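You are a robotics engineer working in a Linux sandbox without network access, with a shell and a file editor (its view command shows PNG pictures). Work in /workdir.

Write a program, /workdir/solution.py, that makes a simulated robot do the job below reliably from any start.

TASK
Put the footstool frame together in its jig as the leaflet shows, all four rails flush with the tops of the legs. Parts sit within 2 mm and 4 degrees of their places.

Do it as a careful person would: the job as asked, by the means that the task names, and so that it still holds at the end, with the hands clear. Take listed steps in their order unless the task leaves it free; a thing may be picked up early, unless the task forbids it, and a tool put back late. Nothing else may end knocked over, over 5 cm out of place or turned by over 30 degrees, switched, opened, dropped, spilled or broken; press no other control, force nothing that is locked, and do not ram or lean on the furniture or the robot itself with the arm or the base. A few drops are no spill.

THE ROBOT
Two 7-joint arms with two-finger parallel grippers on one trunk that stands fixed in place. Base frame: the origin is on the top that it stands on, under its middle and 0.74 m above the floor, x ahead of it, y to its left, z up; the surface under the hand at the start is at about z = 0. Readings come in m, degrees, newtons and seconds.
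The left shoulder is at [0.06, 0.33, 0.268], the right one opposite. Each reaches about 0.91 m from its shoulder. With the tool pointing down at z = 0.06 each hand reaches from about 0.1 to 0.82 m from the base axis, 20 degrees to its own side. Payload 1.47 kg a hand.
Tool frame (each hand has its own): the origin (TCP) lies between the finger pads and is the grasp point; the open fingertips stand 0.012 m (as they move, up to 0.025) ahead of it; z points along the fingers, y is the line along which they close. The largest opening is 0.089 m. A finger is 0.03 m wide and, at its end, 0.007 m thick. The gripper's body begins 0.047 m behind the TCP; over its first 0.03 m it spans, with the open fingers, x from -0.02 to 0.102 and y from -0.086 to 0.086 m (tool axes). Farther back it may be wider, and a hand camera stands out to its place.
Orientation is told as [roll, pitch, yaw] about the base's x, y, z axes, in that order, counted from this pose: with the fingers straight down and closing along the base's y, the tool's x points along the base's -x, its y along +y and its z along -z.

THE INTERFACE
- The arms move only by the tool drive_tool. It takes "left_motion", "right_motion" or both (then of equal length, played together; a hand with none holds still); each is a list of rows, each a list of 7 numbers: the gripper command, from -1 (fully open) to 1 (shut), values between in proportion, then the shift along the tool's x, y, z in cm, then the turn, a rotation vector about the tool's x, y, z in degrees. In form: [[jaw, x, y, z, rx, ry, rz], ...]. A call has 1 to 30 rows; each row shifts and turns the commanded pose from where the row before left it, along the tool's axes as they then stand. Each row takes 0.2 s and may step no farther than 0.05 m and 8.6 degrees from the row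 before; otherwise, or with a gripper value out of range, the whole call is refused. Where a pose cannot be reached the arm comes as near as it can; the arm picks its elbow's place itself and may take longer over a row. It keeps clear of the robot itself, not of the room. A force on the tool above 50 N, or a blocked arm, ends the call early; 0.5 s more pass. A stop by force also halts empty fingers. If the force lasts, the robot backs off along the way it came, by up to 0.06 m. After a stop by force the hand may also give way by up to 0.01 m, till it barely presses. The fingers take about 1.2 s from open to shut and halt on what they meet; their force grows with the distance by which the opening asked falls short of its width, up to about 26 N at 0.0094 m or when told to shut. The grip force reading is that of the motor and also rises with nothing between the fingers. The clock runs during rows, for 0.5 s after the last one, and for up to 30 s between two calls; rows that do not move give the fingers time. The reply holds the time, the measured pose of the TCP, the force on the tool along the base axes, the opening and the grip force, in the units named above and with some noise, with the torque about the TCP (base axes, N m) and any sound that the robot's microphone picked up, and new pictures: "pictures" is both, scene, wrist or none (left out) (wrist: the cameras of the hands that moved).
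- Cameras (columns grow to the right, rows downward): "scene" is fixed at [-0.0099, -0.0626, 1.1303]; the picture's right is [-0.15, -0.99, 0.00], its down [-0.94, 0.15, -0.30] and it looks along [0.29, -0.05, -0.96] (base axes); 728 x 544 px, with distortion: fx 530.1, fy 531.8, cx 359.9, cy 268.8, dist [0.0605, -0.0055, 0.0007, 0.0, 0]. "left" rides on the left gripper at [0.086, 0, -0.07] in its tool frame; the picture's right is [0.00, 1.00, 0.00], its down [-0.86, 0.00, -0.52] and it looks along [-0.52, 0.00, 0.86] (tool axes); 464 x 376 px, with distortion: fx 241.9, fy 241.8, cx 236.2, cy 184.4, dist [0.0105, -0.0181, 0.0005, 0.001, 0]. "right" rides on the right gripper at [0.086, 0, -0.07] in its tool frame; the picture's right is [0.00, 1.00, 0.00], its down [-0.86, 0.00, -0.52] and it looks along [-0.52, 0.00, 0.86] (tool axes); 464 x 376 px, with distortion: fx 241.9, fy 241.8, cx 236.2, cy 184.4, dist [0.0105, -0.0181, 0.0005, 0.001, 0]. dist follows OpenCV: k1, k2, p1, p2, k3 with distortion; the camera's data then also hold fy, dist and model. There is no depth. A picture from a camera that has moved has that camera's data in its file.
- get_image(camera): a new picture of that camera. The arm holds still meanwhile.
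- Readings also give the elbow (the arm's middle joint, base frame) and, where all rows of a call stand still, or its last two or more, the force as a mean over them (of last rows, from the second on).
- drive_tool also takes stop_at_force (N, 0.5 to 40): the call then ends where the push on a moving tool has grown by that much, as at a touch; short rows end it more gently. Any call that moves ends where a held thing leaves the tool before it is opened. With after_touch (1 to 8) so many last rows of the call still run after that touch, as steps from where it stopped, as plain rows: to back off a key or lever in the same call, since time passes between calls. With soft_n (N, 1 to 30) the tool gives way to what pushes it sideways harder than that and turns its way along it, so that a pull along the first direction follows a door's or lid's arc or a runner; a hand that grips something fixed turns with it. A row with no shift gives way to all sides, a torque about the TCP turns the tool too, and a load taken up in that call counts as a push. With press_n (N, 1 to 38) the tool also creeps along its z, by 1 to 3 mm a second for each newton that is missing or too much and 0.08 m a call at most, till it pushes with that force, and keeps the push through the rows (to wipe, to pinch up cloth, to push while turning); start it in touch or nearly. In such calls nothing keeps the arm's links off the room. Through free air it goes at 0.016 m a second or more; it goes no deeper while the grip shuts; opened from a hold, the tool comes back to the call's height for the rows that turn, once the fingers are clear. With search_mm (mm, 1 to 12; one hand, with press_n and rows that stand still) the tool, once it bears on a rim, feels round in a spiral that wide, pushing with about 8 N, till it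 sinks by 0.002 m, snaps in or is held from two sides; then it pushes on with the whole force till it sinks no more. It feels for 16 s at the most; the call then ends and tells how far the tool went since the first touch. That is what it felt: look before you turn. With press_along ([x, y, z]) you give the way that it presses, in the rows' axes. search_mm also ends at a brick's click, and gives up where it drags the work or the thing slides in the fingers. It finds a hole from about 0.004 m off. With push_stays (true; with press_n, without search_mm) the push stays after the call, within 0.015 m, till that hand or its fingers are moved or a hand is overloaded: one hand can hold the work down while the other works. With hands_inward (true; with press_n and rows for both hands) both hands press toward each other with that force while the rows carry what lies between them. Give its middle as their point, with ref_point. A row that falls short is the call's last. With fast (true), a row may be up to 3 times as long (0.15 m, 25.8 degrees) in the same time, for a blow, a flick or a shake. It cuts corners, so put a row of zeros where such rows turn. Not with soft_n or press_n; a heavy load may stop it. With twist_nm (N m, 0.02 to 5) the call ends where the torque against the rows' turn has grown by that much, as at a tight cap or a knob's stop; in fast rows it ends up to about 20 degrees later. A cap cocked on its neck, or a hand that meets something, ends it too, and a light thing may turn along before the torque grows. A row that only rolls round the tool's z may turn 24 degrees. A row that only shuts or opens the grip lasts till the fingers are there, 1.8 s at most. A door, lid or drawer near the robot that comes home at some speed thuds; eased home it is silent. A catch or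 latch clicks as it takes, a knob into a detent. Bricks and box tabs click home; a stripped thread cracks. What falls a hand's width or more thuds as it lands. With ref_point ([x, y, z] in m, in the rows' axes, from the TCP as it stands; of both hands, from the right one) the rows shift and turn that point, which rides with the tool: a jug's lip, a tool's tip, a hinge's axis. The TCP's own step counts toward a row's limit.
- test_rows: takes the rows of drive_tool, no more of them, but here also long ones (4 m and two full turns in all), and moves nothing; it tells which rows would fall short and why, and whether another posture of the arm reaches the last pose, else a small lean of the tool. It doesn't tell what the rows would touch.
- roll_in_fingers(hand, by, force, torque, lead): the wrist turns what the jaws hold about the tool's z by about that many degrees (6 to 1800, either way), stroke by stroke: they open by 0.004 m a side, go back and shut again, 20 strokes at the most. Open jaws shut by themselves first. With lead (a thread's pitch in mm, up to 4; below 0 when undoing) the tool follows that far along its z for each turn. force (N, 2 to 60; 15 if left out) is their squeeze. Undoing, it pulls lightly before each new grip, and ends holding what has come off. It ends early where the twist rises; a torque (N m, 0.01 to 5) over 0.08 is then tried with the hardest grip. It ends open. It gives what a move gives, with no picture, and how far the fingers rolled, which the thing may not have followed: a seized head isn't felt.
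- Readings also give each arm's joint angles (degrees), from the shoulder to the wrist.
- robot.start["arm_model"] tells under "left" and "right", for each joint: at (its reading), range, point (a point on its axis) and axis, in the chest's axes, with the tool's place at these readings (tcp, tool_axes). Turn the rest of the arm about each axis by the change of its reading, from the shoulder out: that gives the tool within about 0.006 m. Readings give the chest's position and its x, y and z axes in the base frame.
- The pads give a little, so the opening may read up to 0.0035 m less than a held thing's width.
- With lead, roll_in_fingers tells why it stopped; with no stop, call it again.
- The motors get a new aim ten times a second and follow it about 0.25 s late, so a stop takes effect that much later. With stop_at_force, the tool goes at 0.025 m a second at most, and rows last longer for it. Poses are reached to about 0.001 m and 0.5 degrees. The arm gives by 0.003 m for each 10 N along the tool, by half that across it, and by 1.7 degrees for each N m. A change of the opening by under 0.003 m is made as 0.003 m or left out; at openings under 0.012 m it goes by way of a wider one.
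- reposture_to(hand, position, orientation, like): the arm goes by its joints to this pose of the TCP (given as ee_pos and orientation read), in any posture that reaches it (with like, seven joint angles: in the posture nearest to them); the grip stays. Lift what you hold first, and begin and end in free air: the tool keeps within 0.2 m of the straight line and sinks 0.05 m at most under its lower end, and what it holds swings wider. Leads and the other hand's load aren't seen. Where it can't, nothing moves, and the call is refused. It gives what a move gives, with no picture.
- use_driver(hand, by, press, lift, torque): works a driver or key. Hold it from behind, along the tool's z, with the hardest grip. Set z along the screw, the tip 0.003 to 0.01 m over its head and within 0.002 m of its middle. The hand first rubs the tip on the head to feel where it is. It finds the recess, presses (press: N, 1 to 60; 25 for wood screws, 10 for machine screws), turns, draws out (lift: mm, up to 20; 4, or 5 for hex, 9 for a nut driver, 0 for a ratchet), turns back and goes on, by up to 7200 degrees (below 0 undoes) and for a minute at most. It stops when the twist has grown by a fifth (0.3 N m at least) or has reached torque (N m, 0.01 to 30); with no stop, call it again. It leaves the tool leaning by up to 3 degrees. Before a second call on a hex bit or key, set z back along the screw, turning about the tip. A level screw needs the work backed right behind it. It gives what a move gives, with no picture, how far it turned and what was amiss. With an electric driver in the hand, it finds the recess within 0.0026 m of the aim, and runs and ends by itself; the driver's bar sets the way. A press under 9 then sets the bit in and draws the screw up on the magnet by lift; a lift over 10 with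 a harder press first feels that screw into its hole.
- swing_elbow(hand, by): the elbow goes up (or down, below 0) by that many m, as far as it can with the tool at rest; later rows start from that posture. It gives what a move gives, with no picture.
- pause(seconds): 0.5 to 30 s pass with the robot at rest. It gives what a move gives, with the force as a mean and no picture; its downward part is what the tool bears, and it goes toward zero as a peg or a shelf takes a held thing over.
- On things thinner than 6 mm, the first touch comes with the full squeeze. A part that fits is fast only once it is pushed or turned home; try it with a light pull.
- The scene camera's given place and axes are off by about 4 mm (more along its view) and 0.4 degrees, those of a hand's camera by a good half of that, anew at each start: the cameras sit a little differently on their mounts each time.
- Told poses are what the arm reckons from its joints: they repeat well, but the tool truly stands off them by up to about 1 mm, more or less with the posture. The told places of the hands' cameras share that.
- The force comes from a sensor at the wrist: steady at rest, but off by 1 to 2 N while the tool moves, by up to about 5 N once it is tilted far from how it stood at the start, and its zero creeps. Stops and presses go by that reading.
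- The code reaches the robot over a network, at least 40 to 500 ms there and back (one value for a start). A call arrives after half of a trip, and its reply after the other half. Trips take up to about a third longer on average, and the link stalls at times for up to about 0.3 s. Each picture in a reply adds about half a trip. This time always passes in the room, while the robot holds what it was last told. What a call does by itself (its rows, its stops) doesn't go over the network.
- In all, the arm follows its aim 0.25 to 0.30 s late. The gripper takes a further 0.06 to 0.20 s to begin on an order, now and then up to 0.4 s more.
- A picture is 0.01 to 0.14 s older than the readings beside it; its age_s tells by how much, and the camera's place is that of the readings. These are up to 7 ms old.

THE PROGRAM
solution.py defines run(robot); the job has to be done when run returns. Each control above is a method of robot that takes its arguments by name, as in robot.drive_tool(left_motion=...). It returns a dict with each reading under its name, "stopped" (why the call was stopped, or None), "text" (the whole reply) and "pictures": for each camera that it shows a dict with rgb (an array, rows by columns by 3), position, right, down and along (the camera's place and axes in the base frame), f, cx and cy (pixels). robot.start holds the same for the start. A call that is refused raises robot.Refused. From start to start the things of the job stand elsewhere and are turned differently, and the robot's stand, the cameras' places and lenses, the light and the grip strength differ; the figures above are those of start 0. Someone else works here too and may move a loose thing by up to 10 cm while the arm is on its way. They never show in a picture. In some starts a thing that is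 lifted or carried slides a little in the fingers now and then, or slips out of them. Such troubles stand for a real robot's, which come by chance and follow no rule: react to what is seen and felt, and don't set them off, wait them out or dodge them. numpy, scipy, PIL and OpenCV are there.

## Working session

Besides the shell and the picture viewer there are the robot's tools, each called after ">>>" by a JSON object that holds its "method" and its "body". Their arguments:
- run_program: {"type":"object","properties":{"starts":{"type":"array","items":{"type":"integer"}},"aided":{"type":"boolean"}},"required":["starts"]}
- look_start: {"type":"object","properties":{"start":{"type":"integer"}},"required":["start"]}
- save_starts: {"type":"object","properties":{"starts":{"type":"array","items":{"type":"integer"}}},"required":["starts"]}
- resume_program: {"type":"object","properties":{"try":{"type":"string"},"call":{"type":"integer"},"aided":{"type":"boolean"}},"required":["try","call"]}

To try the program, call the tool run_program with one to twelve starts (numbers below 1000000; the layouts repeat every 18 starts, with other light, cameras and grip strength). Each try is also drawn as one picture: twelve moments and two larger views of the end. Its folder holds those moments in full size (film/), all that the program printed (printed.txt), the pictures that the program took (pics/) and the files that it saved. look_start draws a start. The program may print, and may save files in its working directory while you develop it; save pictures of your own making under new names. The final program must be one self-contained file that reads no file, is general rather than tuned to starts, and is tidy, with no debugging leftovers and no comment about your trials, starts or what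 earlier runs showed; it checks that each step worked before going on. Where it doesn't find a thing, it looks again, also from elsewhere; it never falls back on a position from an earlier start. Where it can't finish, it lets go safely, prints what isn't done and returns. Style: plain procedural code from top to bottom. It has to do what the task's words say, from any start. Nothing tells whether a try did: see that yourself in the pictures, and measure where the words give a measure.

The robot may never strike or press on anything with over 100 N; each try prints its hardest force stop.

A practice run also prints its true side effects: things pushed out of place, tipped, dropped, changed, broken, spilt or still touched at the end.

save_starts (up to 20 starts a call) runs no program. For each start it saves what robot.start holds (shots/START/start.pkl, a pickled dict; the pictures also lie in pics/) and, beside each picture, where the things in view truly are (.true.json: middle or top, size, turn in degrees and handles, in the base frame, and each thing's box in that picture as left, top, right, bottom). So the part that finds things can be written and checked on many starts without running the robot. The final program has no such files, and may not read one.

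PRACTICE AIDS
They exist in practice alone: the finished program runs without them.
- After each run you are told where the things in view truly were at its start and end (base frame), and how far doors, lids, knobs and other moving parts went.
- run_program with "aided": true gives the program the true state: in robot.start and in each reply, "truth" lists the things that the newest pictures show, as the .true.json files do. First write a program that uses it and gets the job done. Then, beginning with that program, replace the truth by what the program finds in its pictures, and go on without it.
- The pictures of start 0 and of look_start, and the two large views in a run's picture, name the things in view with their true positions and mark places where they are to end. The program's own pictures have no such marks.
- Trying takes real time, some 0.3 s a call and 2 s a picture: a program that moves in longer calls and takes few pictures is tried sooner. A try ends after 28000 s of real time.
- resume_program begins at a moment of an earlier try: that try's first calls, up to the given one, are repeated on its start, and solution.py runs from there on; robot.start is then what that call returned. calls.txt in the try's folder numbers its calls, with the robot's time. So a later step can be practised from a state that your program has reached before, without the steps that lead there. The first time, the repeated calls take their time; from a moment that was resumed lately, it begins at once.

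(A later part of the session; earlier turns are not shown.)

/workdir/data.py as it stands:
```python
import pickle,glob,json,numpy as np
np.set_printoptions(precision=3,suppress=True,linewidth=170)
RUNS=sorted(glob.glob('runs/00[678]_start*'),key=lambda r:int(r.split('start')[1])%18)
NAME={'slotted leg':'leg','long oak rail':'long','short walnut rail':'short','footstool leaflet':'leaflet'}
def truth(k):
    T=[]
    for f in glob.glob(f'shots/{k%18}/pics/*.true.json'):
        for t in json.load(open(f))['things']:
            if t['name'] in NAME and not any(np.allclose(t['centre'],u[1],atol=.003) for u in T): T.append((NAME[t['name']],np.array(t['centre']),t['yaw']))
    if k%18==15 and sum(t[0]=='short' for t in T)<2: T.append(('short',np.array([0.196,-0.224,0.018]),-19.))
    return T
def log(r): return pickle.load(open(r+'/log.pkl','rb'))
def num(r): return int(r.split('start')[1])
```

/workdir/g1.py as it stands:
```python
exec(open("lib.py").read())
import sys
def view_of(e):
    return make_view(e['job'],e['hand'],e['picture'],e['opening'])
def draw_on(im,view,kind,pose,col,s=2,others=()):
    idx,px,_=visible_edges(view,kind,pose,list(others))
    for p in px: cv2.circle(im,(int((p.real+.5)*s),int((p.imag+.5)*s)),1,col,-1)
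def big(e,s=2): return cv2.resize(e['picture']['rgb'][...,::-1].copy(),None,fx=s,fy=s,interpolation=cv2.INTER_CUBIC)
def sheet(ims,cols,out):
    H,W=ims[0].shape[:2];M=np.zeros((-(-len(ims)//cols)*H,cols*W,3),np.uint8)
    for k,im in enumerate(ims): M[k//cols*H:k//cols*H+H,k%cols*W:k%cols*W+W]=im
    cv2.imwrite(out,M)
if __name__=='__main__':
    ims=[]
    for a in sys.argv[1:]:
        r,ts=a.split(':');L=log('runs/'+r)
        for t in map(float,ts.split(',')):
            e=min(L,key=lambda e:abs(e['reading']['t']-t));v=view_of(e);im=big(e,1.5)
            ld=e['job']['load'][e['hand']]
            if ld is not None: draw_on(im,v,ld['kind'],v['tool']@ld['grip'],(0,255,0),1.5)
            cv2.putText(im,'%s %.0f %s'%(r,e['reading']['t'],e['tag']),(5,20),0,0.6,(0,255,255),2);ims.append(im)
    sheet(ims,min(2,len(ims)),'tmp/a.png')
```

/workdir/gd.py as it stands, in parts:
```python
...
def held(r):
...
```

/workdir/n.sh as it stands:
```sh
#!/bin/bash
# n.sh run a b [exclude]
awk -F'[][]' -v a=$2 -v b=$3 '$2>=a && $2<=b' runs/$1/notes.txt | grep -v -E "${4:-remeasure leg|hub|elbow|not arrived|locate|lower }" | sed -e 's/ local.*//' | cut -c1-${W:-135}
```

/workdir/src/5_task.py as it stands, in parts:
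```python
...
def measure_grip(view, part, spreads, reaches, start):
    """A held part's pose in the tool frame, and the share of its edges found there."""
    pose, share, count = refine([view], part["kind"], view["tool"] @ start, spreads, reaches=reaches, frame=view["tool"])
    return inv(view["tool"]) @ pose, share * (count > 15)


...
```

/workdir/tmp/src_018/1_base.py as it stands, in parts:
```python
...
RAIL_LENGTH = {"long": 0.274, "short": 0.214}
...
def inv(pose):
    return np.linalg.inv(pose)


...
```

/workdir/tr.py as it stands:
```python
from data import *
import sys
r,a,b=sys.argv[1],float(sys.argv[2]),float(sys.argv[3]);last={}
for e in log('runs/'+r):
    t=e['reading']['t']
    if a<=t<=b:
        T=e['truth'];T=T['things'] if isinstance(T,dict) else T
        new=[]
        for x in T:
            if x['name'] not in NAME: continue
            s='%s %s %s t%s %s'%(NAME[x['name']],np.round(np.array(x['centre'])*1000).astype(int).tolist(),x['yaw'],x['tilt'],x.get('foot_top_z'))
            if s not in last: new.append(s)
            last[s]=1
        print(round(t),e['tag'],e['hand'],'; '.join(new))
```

```bash
cd /workdir && for s in 213 199 6 14 201 207; do echo "== $s: $(grep -E 'TAP short|home\? long|MOVE.*short|true up' runs/019_start$s/notes.txt | awk '{ if ($2=="TAP") printf "%s:%s(%s %s %s) ", substr($4*1000,1,2),$5,$6,$7,$8; else if ($2=="MOVE") printf "\nMOVE%s ",$1; else if($2=="true") printf "tu%s%s ",$5,$6; else printf "H%s%s%s ",$7,$8,$9 }' | tr -s ' ' | sed -e 's/(\([^ ]*\) \[ /(\1 [/g')"; done | cut -c1-1100; python tr.py 019_start213 600 680 | cut -c1-260
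```

```text
== 213: tu1.50. H0.290.] H0.20.] 
MOVE[471] 36:0(0.7 [0.8) 18:0(0.9 [1.1 0.04]) 12:0(5.5 [0.7 0.01]) 12:1(0.5 [0.2 0.04]) 
MOVE[556] 36:0(1.2 [2.4) 36:1(0.8 [1.2) 18:0(0.3 [0.8) 12:0(1.7 [4.6) 12:1(1.7 [1.2) 12:2(2.4 [4.7) 12:3(1.8 [5.3) 12:4(2.2 [4.8) 12:5(2.8 [5.) 12:6(1.9 [4.9) 12:7(2.2 [4.9) 12:8(2.9 [5.1) 12:9(2.1 [5.5) 12:10(1.1 [4.9) 12:11(0.7 [4.1) 12:12(1.6 [5.1) 12:13(1.9 [5.6) 12:14(1.9 [5.8) 12:15(2.8 [6.5) 12:16(1.3 [5.4) 12:17(2.1 [5.3) H-0.33-0.] H-0.26-0.] 
MOVE[838] 36:0(0.1 [0.2 0.01]) 18:0(-0.1 [0.2) 12:0(-0.7 [0.1 0.02]) H-0.05-0.] H-0.38-0.] 
== 199: tu1.10. tu0.590. tu0.440. tu0.-0.53 H0.140.] tu0.-0.78 tu0.-0.92 tu0.-0.85 tu0.-0.34 tu0.-0.32 H0.310.] 
MOVE[542] 36:0(-0.1 [0.1 0.02]) 18:0(1.7 [2.3 0.16]) 18:1(1.7 [2.2 0.13]) 18:2(1.7 [2.5 0.15]) 18:3(2.7 [4.1 0.2]) 18:4(2.0 [4. 0.2]) 18:5(2.3 [4.8 0.21]) 18:6(2.0 [5.1 0.3]) 18:7(2.5 [5.4 0.24]) 18:8(2.7 [5.4 0.25]) 18:9(1.9 [3.9 0.17]) 18:10(2.9 [1.6 0.05]) 18:11(1.5 [3.9 0.16]) 18:12(-0.8 [0.3) 12:0(0.5 [0.1 0.02]) 
MOVE[709] 36:0(0.0 [-0.1 -0.02]) 18:0(1.2 [2.4 0.16]) 18:1(0.4 [0.2 0.01]) 12:0(1.1 [1.9) H0.-0.19-0. H0.280.] 
== 6: H0.190.] tu0.840. H-0.22-0.] 
MOVE[554] 36:0(0.3 [1.) 18:0(-0.2 [0.3) 12:0(1.1 [3.8) 12:1(2.4 [3.7) 12:2(2.1 [3.8) 12:3(1.1 [3.1) 12:4(2.0 [2.8) 12:5(1.9 [2.9) 12:6(1.0 [1.8) 
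MOVE[687] 36:0(-0.2 [0.5) 18:0(0.3 [0.7) 12:0(0.5 [0.4) H0.-0.43-0. H0.110.] 
== 14: tu-0.93-0. tu-0.8-0. tu0.420. tu0.440. H1.080.] H0.920.] tu0.480. H-0.31-0.] H-0.03-0.] tu0.490. tu0.290. H0.170.] 
MOVE[1036] 36:0(0.5 [0.2 0.03]) 18:0(1.0 [2.) 12:0(2.1 [3.5) 12:1(1.2 [3.2) 12:2(-0.6 [0.3 0.03]) 
MOVE[1148] 36:0(-0.4 [-0.2 0.05]) 18:0(0.6 [0.5 0.03]) 12:0(1.1 [2.3) 12:1(-0.3 [0.3 0.02]) H0.-0.55-0. H0.180.] 
== 201: H0.-0.16-0. H0.270.] 
MOVE[621] 36:0(1.0 [1.6) 18:0(-0.2 [0.5) 12:0(-0.4 [-0.4 -0.03]) 
MOVE[700] 36:0(-0.7 [0. 0.01]) 18:0(0.1 [1.4 0.05]) 12:0(-0.1 [2.9) 12:1(-0.5 [2.2) 12:2(0.1 [-0.1 -0.03]) 
MOVE[1244] 
== 207: H-0.26-0.] tu0.380. tu0.370. H-0.21-0.] 
MOVE[506] 36:0(0.9 [0.1 0.05]) 18:0(-0.5 [0.1) 12:0(0.5 [0.4 0.02]) 
MOVE[578] 36:0(-0.5 [-0.2 0.02]) 18:0(-0.6 [0. 0.03]) 12:0(0.6 [-0.3 0.01]) H0.-0.24-0. H-0.46-0.] 
602 seat left leg [255, 46, 87] -90.0 t0 [0.012, 0.162]; leg [405, 255, 87] 180.0 t0 [0.012, 0.162]; leg [405, 45, 87] -90.0 t0 [0.012, 0.162]; leg [255, 255, 87] -90.0 t0 [0.012, 0.162]; long [255, 151, 144] -90.0 t0 [0.126, 0.162]; short [330, 255, 144] 0.0 
609 seat left leg [255, 47, 87] -91.0 t1 [0.012, 0.163]; long [255, 151, 144] -90.0 t0 [0.126, 0.163]; short [330, 47, 162] -1.0 t2 [0.141, 0.184]
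616 seat left leg [404, 46, 87] -90.0 t0 [0.012, 0.162]; short [330, 256, 144] 0.0 t0 [0.126, 0.162]; long [404, 151, 144] 90.0 t0 [0.126, 0.162]; short [329, 47, 162] -1.0 t3 [0.139, 0.185]
623 seat left leg [255, 47, 88] -91.0 t2 [0.012, 0.163]; leg [404, 45, 87] -91.0 t0 [0.012, 0.162]; leg [255, 256, 87] -90.0 t0 [0.012, 0.162]; long [255, 151, 145] -90.0 t0 [0.126, 0.163]; short [330, 47, 161] -1.0 t3 [0.138, 0.185]
630 seat left leg [255, 47, 88] -91.0 t2 [0.012, 0.164]; leg [404, 46, 87] -91.0 t1 [0.012, 0.163]; long [255, 151, 145] -90.0 t0 [0.126, 0.164]; long [404, 151, 144] 90.0 t0 [0.126, 0.163]; short [329, 48, 163] -1.0 t3 [0.14, 0.186]
636 seat left leg [254, 47, 88] -91.0 t2 [0.013, 0.164]; leg [404, 45, 87] -91.0 t1 [0.012, 0.163]; long [254, 151, 145] -91.0 t0 [0.126, 0.164]; long [404, 150, 144] 89.0 t1 [0.126, 0.162]; short [328, 47, 162] -1.0 t3 [0.138, 0.185]
643 seat left leg [405, 45, 87] -91.0 t0 [0.012, 0.162]; long [255, 150, 145] -90.0 t0 [0.126, 0.163]; long [405, 151, 144] 90.0 t0 [0.126, 0.162]; short [330, 47, 162] -1.0 t2 [0.139, 0.184]
650 seat left leg [405, 46, 87] -90.0 t0 [0.012, 0.162]; short [330, 48, 161] -1.0 t2 [0.139, 0.183]
657 seat left short [330, 47, 161] -1.0 t3 [0.138, 0.184]
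664 seat left leg [405, 256, 87] -180.0 t0 [0.012, 0.162]; leg [405, 46, 87] -91.0 t1 [0.012, 0.163]; long [405, 152, 144] 90.0 t0 [0.126, 0.163]
671 seat left leg [405, 255, 87] -180.0 t0 [0.012, 0.162]
678 seat left short [331, 47, 161] -1.0 t2 [0.138, 0.183]
```

```bash
cd /workdir && ./n.sh 019_start213 570 640 "hub|elbow|not arr|lower " | cut -c1-120; ./n.sh 019_start199 560 612 "hub|elbow|not arr|lower " | cut -c1-120;  python tr.py 019_start199 570 690 | cut -c1-260
```

```text
[571] recheck short (0.2 0.1 -0.2 | -0.01 -0.06 0.04) 0.83 118
[574] gripped 0.012 27.4 (-22.7 0.8 21.9 | -179.69 -14.93 -179.69) 0.74 [ 0.1 -0.1 -0.3]
[583] grip (-0.6 0.1 -1.3 | 0.01 -1.44 0.02) 0.84
[585] grip (-0.4 0.0 -0.6 | -0.00 -0.90 0.04) 0.82
[585] locate (-0.3 -1.2 0.4 | -0.10 0.08 -0.12) 0.86 341
[585] remeasure long (74.8 0.4 143.9 | -0.07 -0.03 -89.97) 0.98 72
[585] remeasure leg (74.6 -104.8 87.0 | 0.02 -0.04 -0.18) 0.85 49
[585] line up (1.3 -1.1 69.2 | 0.13 -2.30 0.30) target (-0.4 -104.3 144.0 | -0.02 0.02 179.62)
[589] grip (1.0 0.1 2.2 | -0.00 2.34 -0.11) 0.82
[589] locate (0.0 -1.3 0.5 | -0.12 0.07 -0.15) 0.91 312
[589] remeasure long (74.6 0.0 143.8 | -0.13 -0.01 -90.04) 0.99 63
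[589] remeasure leg (74.5 -104.8 86.9 | 0.05 -0.02 -0.13) 0.89 58
[589] line up (-0.9 -0.5 38.8 | 0.19 2.33 -0.00) target (-0.4 -104.3 144.0 | -0.02 0.02 179.59)
[592]    there (-0.3 -1.3 0.2 | -0.09 0.13 -0.08)
[594] TAP short 0.036 0 1.2 [ 2.4  -0.14]
[596] grip (-0.0 0.1 0.2 | 0.00 0.07 -0.05) 0.8
[596] locate (-0.1 -1.2 0.6 | -0.11 0.06 -0.14) 0.94 302
[596] remeasure long (74.6 -0.1 143.8 | -0.17 -0.00 -90.05) 0.93 61
[596] remeasure leg (74.5 -104.8 86.9 | 0.09 -0.03 0.08) 0.89 64
[596] line up (-0.1 -1.0 38.3 | -0.16 0.07 0.03) target (-0.5 -104.4 144.0 | -0.02 0.02 179.56)
[599]    there (-0.5 -0.4 0.3 | -0.16 0.07 0.03)
[601] TAP short 0.036 1 0.8 [ 1.2  -0.12]
[602] grip (-0.0 0.1 1.0 | -0.01 0.34 -0.11) 0.87
[602] line up (-0.3 0.9 33.8 | -0.17 -0.13 0.82) target (-0.5 -103.6 144.0 | -0.02 0.02 178.91)
[606]    there (-0.3 0.2 0.3 | 0.03 0.26 -0.03)
[608] TAP short 0.018 0 0.3 [ 0.8  -0.04]
[609] grip (0.0 0.0 0.2 | 0.00 0.02 -0.03) 0.79
[609] line up (0.1 0.3 18.3 | 0.12 -2.03 0.11) target (-0.5 -103.6 144.0 | -0.02 0.02 178.91)
[611]    there (0.3 -0.1 0.8 | 0.12 -0.34 0.11)
[614] TAP short 0.011999999999999999 0 1.7 [ 4.6  -0.39]
[616] grip (-0.0 -0.0 0.4 | 0.00 0.05 -0.04) 0.88
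[616] line up (-0.0 -0.1 17.9 | 0.11 -2.64 0.14) target (-0.5 -103.6 144.0 | -0.02 0.02 178.91)
[618]    there (0.0 0.1 -0.1 | -0.18 -0.15 -0.04)
[621] TAP short 0.011999999999999999 1 1.7 [ 1.2  -0.07]
[623] grip (0.3 -0.0 0.3 | 0.00 -0.78 -0.06) 0.82
[623] line up (-0.2 0.0 16.9 | 0.01 -1.95 -0.18) target (-0.5 -103.6 144.0 | -0.02 0.02 178.91)
[625]    there (-0.4 -0.3 1.4 | 0.10 0.34 -0.15)
[627] TAP short 0.011999999999999999 2 2.4 [ 4.7  -0.31]
[630] grip (0.2 0.0 0.7 | 0.00 -0.69 -0.02) 0.81
[630] line up (0.0 -0.9 18.2 | 0.11 -1.76 -0.09) target (-0.5 -103.6 144.0 | -0.02 0.02 178.91)
[632]    there (-0.2 -0.3 0.9 | 0.01 0.23 -0.11)
[634] TAP short 0.011999999999999999 3 1.8 [ 5.3 -0.4]
[636] grip (0.4 0.0 0.3 | 0.00 -1.27 -0.06) 0.87
[636] line up (1.4 0.2 17.0 | -0.01 -2.83 -0.14) target (-0.5 -103.6 144.0 | -0.02 0.02 178.91)
[639]    there (0.5 0.4 -0.1 | -0.20 0.06 0.01)
[561] gripped 0.012 27.8 (-23.3 1.1 22.5 | -179.80 -14.86 -179.89) 0.86 [0.  0.6 0. ]
[573] grip (0.0 -0.1 -0.5 | 0.01 -0.27 0.01) 0.85
[575] grip (-0.0 -0.0 -0.4 | 0.01 -0.28 0.01) 0.88
[575] locate (0.9 0.2 -1.5 | 0.02 0.07 0.22) 0.8 357
[575] remeasure long (75.0 0.3 143.6 | 0.01 0.22 89.82) 0.93 71
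[575] remeasure leg (75.3 104.4 86.4 | 0.18 -0.08 179.50) 0.95 61
[575] line up (-1.8 0.7 68.8 | -0.01 0.05 -0.02) target (-0.0 105.1 144.0 | 0.01 0.00 179.80)
[580] grip (0.0 -0.0 0.2 | 0.00 -0.06 -0.02) 0.89
[580] locate (1.0 0.2 -0.8 | -0.03 0.03 0.19) 0.83 309
[580] remeasure long (74.9 0.3 143.6 | 0.04 0.24 89.81) 0.74 60
[580] remeasure leg (75.4 104.5 86.4 | 0.06 -0.09 179.84) 0.92 68
[580] line up (0.3 0.4 42.7 | -0.02 0.07 0.02) target (-0.0 105.0 144.0 | 0.01 0.00 179.79)
[583]    there (0.4 0.0 0.7 | -0.02 0.07 0.02)
[585] TAP short 0.036 0 -0.1 [0.1  0.02]
[586] grip (0.0 -0.0 0.0 | 0.00 -0.19 -0.02) 0.86
[586] line up (-0.0 0.7 33.3 | -0.02 0.04 -0.05) target (-0.2 105.3 144.0 | 0.01 0.00 179.88)
[590]    there (-0.5 0.4 0.1 | -0.12 0.13 -0.08)
[592] TAP short 0.018 0 1.7 [2.3  0.16]
[594] grip (0.0 -0.0 -0.1 | 0.00 -0.18 -0.00) 0.91
[594] line up (-0.4 0.4 23.9 | -0.11 -2.29 0.01) target (-0.2 105.3 144.0 | 0.01 0.00 179.88)
[597]    there (-0.2 0.1 0.1 | -0.11 0.00 0.01)
[600] TAP short 0.018 1 1.7 [2.2  0.13]
[602] grip (0.0 -0.0 -0.2 | 0.01 -0.19 0.02) 0.87
[602] line up (-0.3 0.2 23.4 | -0.11 -2.31 -0.01) target (-0.2 105.3 144.0 | 0.01 0.00 179.88)
[605]    there (0.1 0.2 0.2 | -0.11 -0.12 -0.01)
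[607] TAP short 0.018 2 1.7 [2.5  0.15]
[610] grip (0.0 -0.0 -0.1 | 0.00 -0.13 0.01) 0.84
[610] line up (-0.1 -1.0 23.4 | -0.12 -2.33 -0.02) target (-0.2 105.3 144.0 | 0.01 0.00 179.88)
573 brought right leg [405, 105, 87] 90.0 t0 [0.012, 0.162]; leg [405, -105, 87] 180.0 t0 [0.012, 0.162]; leg [255, 105, 87] 0.0 t0 [0.012, 0.162]; leg [255, -105, 87] 0.0 t0 [0.012, 0.162]; long [405, 1, 144] 90.0 t0 [0.126, 0.162]; short [203, -464, 18] 28.0
575 seat right 
580 seat right short [329, 105, 187] 0.0 t0 [0.168, 0.205]
586 seat right short [330, 105, 178] 0.0 t0 [0.159, 0.196]
594 seat right leg [405, -105, 87] -180.0 t0 [0.012, 0.162]; short [330, 105, 168] 0.0 t2 [0.146, 0.19]
602 seat right 
610 seat right leg [405, 106, 87] 90.0 t0 [0.012, 0.162]; leg [255, 106, 87] 0.0 t0 [0.012, 0.162]; long [405, 2, 144] 90.0 t0 [0.126, 0.162]; long [255, 1, 144] -90.0 t0 [0.126, 0.162]; short [330, 106, 168] 0.0 t2 [0.146, 0.19]
617 seat right short [329, 105, 168] 0.0 t2 [0.146, 0.19]
625 seat right 
633 seat right leg [405, 106, 87] 90.0 t1 [0.012, 0.162]; short [328, 106, 168] 0.0 t2 [0.145, 0.19]
641 seat right short [329, 105, 167] 0.0 t2 [0.145, 0.189]
648 seat right long [254, 2, 144] -90.0 t0 [0.126, 0.162]; short [330, 106, 166] 0.0 t2 [0.144, 0.188]
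656 seat right short [328, 106, 166] 0.0 t2 [0.145, 0.188]
664 seat right short [330, 105, 166] 0.0 t2 [0.145, 0.188]
672 seat right long [255, 2, 144] -90.0 t0 [0.126, 0.162]; short [329, 106, 167] 0.0 t2 [0.146, 0.188]
680 seat right long [405, 0, 144] 90.0 t0 [0.126, 0.162]; short [329, 105, 168] 0.0 t2 [0.147, 0.189]
687 seat right short [330, 106, 161] 0.0 t2 [0.139, 0.182]
```

```bash
cd /workdir && cat > gd3.py <<'E'
from gd import *
for r in sys.argv[1:]:
    line=''
    for d in held('runs/019_start'+r):
        if d['part']['kind']=='leg' or d['after'] is None: continue
        v=view_of(d['e'])
        tc=d['tool'][:3,:3].T@(np.array(d['true']['centre'])-d['tool'][:3,3])*1000
        if d['e']['tag']=='gripped': print(line); line='%s %s %.0f:'%(r,d['part']['kind'],d['t']); g0=d['after'];n=0
        n+=1
        if n==3 or n>6: continue
        g,s=measure_grip(v,d['part'],(0.003,0.0003,0.003,0.1,2,0.15),(5,3,2,1.5),g0)
        c=g@inv(g0);end=g0@[np.sign(g0[0,0])*RAIL_LENGTH[d['part']['kind']]/2,0,0.018,1]
        de=(c@end-end)*1000
        line+=' [%.0f|%.1f %.1f %.1f°]'%(tc[2],de[0],de[2],Rotation.from_matrix(c[:3,:3]).as_rotvec(degrees=True)[1])
    print(line)
E
python gd3.py 14 17 198 199 207 5 213 | cut -c1-330
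```

```text
14 long 166: [12|-0.3 0.7 0.1°]
14 long 552: [12|-0.2 0.2 0.2°] [17|-0.6 -0.7 0.6°] [17|-0.1 -1.8 0.4°] [17|-0.6 -0.5 0.4°] [17|-0.1 -2.1 0.5°]
14 long 781: [11|-0.2 0.1 0.4°] [12|0.1 -0.4 0.2°] [11|0.0 -0.2 0.1°] [11|-0.1 0.3 0.0°]
14 long 970: [12|-0.1 0.1 0.1°] [12|-0.2 -0.5 0.1°] [12|-0.3 -0.3 -0.1°] [12|-0.3 -0.1 -0.3°]
14 short 1064: [12|-0.1 0.3 0.1°] [11|-0.3 1.4 -0.4°] [11|-0.3 1.3 -0.5°] [11|-0.3 1.5 -0.6°] [12|-0.2 1.1 0.2°]
14 short 1172: [11|0.1 0.6 -0.4°] [15|-0.9 -2.3 2.0°] [15|-0.9 -2.2 1.9°] [15|-1.0 -2.0 1.8°] [15|-1.0 -1.5 2.0°]

17 long 485: [12|-0.1 0.9 -0.8°] [12|0.0 0.4 -0.4°] [13|-0.0 0.3 -0.2°] [12|0.0 0.2 -0.3°]
17 long 549: [3|0.0 -0.2 0.4°] [22|-4.1 10.3 -3.3°] [22|-4.1 10.3 -3.3°] [22|-4.1 10.1 -3.3°] [21|-3.8 12.3 -3.4°]
17 short 621: [12|-0.1 0.7 0.2°] [12|-0.5 -1.5 0.9°] [11|-0.3 -1.3 0.5°] [12|-0.3 -1.3 0.8°] [12|-0.2 -0.7 0.2°]
17 short 694: [49|-1.1 1.8 -0.9°] [48|-0.6 0.2 0.1°]
17 short 730: [12|0.0 -1.2 -0.1°] [13|-0.0 -1.1 0.3°] [13|-0.0 -1.2 0.3°] [13|-0.0 -1.0 0.4°] [13|-0.1 -0.8 0.2°]

198 long 839: [12|0.0 0.1 -0.3°] [12|0.4 -1.7 1.5°] [12|-0.2 1.4 -0.0°] [12|-0.1 0.9 0.1°]
198 long 913: [13|-0.0 0.3 -0.3°] [13|-0.5 2.5 -0.8°] [13|-0.5 2.4 -0.7°] [13|-0.3 1.4 -0.5°]
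198 short 989: [11|0.0 -0.6 0.1°] [11|0.1 -0.2 0.6°] [11|0.1 -0.5 0.5°] [10|0.0 -0.2 0.5°] [10|0.0 0.2 0.6°]
198 short 1328: [13|0.0 0.1 -0.2°] [13|-0.5 -0.8 0.4°] [13|-0.1 1.1 0.2°] [13|-0.1 0.8 0.2°] [13|-0.1 0.9 -0.4°]

199 long 395: [12|0.0 0.2 -0.3°] [12|0.1 -0.4 -0.0°] [12|-0.1 0.3 -0.1°] [12|-0.4 1.2 -0.3°]
199 long 479: [12|-0.0 0.3 -0.2°] [12|-0.7 0.9 0.6°] [12|-0.1 0.3 0.4°] [12|-0.2 0.7 -0.1°]
199 short 561: [21|0.1 -0.1 -0.2°] [21|0.1 -0.1 -0.3°] [21|0.1 0.0 -0.3°] [20|0.0 0.2 -0.2°] [21|0.1 0.2 -0.2°]
199 short 730: [22|0.0 0.1 -0.1°] [22|-0.1 0.4 -0.0°] [22|-0.1 0.5 -0.1°] [22|-0.1 0.5 -0.0°] [22|-0.0 0.3 -0.0°]

207 long 393: [12|-0.1 0.6 -0.1°] [12|0.1 -0.2 0.1°] [11|0.0 -0.2 0.4°] [11|0.1 -0.6 0.9°]
207 long 456: [12|-0.1 0.1 0.1°] [11|0.1 -0.5 0.8°] [11|0.1 -0.5 0.7°] [11|0.0 -0.2 0.5°]
207 short 523: [12|-0.0 0.2 0.0°] [17|-0.6 -1.7 1.8°] [17|-2.1 -3.1 3.1°] [18|-1.7 -2.7 2.4°] [18|-1.7 -2.5 2.4°]
207 short 598: [11|0.2 0.3 -0.4°] [11|0.1 0.1 -0.3°] [11|0.0 0.0 -0.1°] [11|0.1 0.0 -0.1°] [10|0.0 0.2 -0.2°]

5 long 282: [12|0.0 0.7 -0.5°]
5 long 467: [-30|-0.5 0.8 0.0°]
5 long 1210: [13|-0.4 0.9 -0.1°] [14|0.4 -0.7 0.5°] [13|0.3 -0.6 0.7°] [13|-0.2 1.5 -0.9°]
5 long 1568: [13|-0.1 0.2 0.1°] [17|0.1 -2.4 0.5°] [18|-0.3 -2.0 0.9°] [18|-0.3 -1.1 0.3°]
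5 short 1663: [12|-0.1 0.5 0.0°] [13|-0.2 0.1 0.3°] [12|-0.2 -0.2 0.1°] [12|-0.1 1.0 -0.1°] [12|-0.0 0.9 -0.1°]
5 short 1990: [22|0.0 -0.1 -0.6°] [22|0.5 0.5 -1.1°] [22|0.6 0.1 -0.3°] [21|0.6 0.1 -0.3°] [21|0.5 0.3 -0.2°]

213 long 358: [14|-0.4 0.5 0.4°] [13|-0.0 -0.8 0.7°] [13|-0.0 -0.8 0.8°] [13|-0.0 -0.6 0.6°]
213 long 428: [12|-0.1 0.5 -0.1°] [11|0.3 0.0 -0.5°] [11|0.3 -0.2 -0.4°] [12|0.3 -0.2 -0.5°]
213 short 499: [13|0.2 0.3 -0.6°] [13|0.1 -0.1 0.0°] [13|0.2 -0.2 -0.2°] [13|0.2 -0.3 0.0°] [13|0.1 0.5 -0.2°]
213 short 574: [22|0.1 0.1 -0.2°] [22|0.1 0.1 -0.2°] [22|0.0 0.2 -0.1°] [22|0.1 0.1 -0.2°] [22|0.1 0.1 -0.2°]
213 short 866: [12|0.1 0.4 -0.2°] [12|-0.1 0.2 -0.2°] [13|-0.2 0.3 -0.1°] [13|-0.2 0.4 -0.1°] [12|-0.2 0.2 -0.1°]
```

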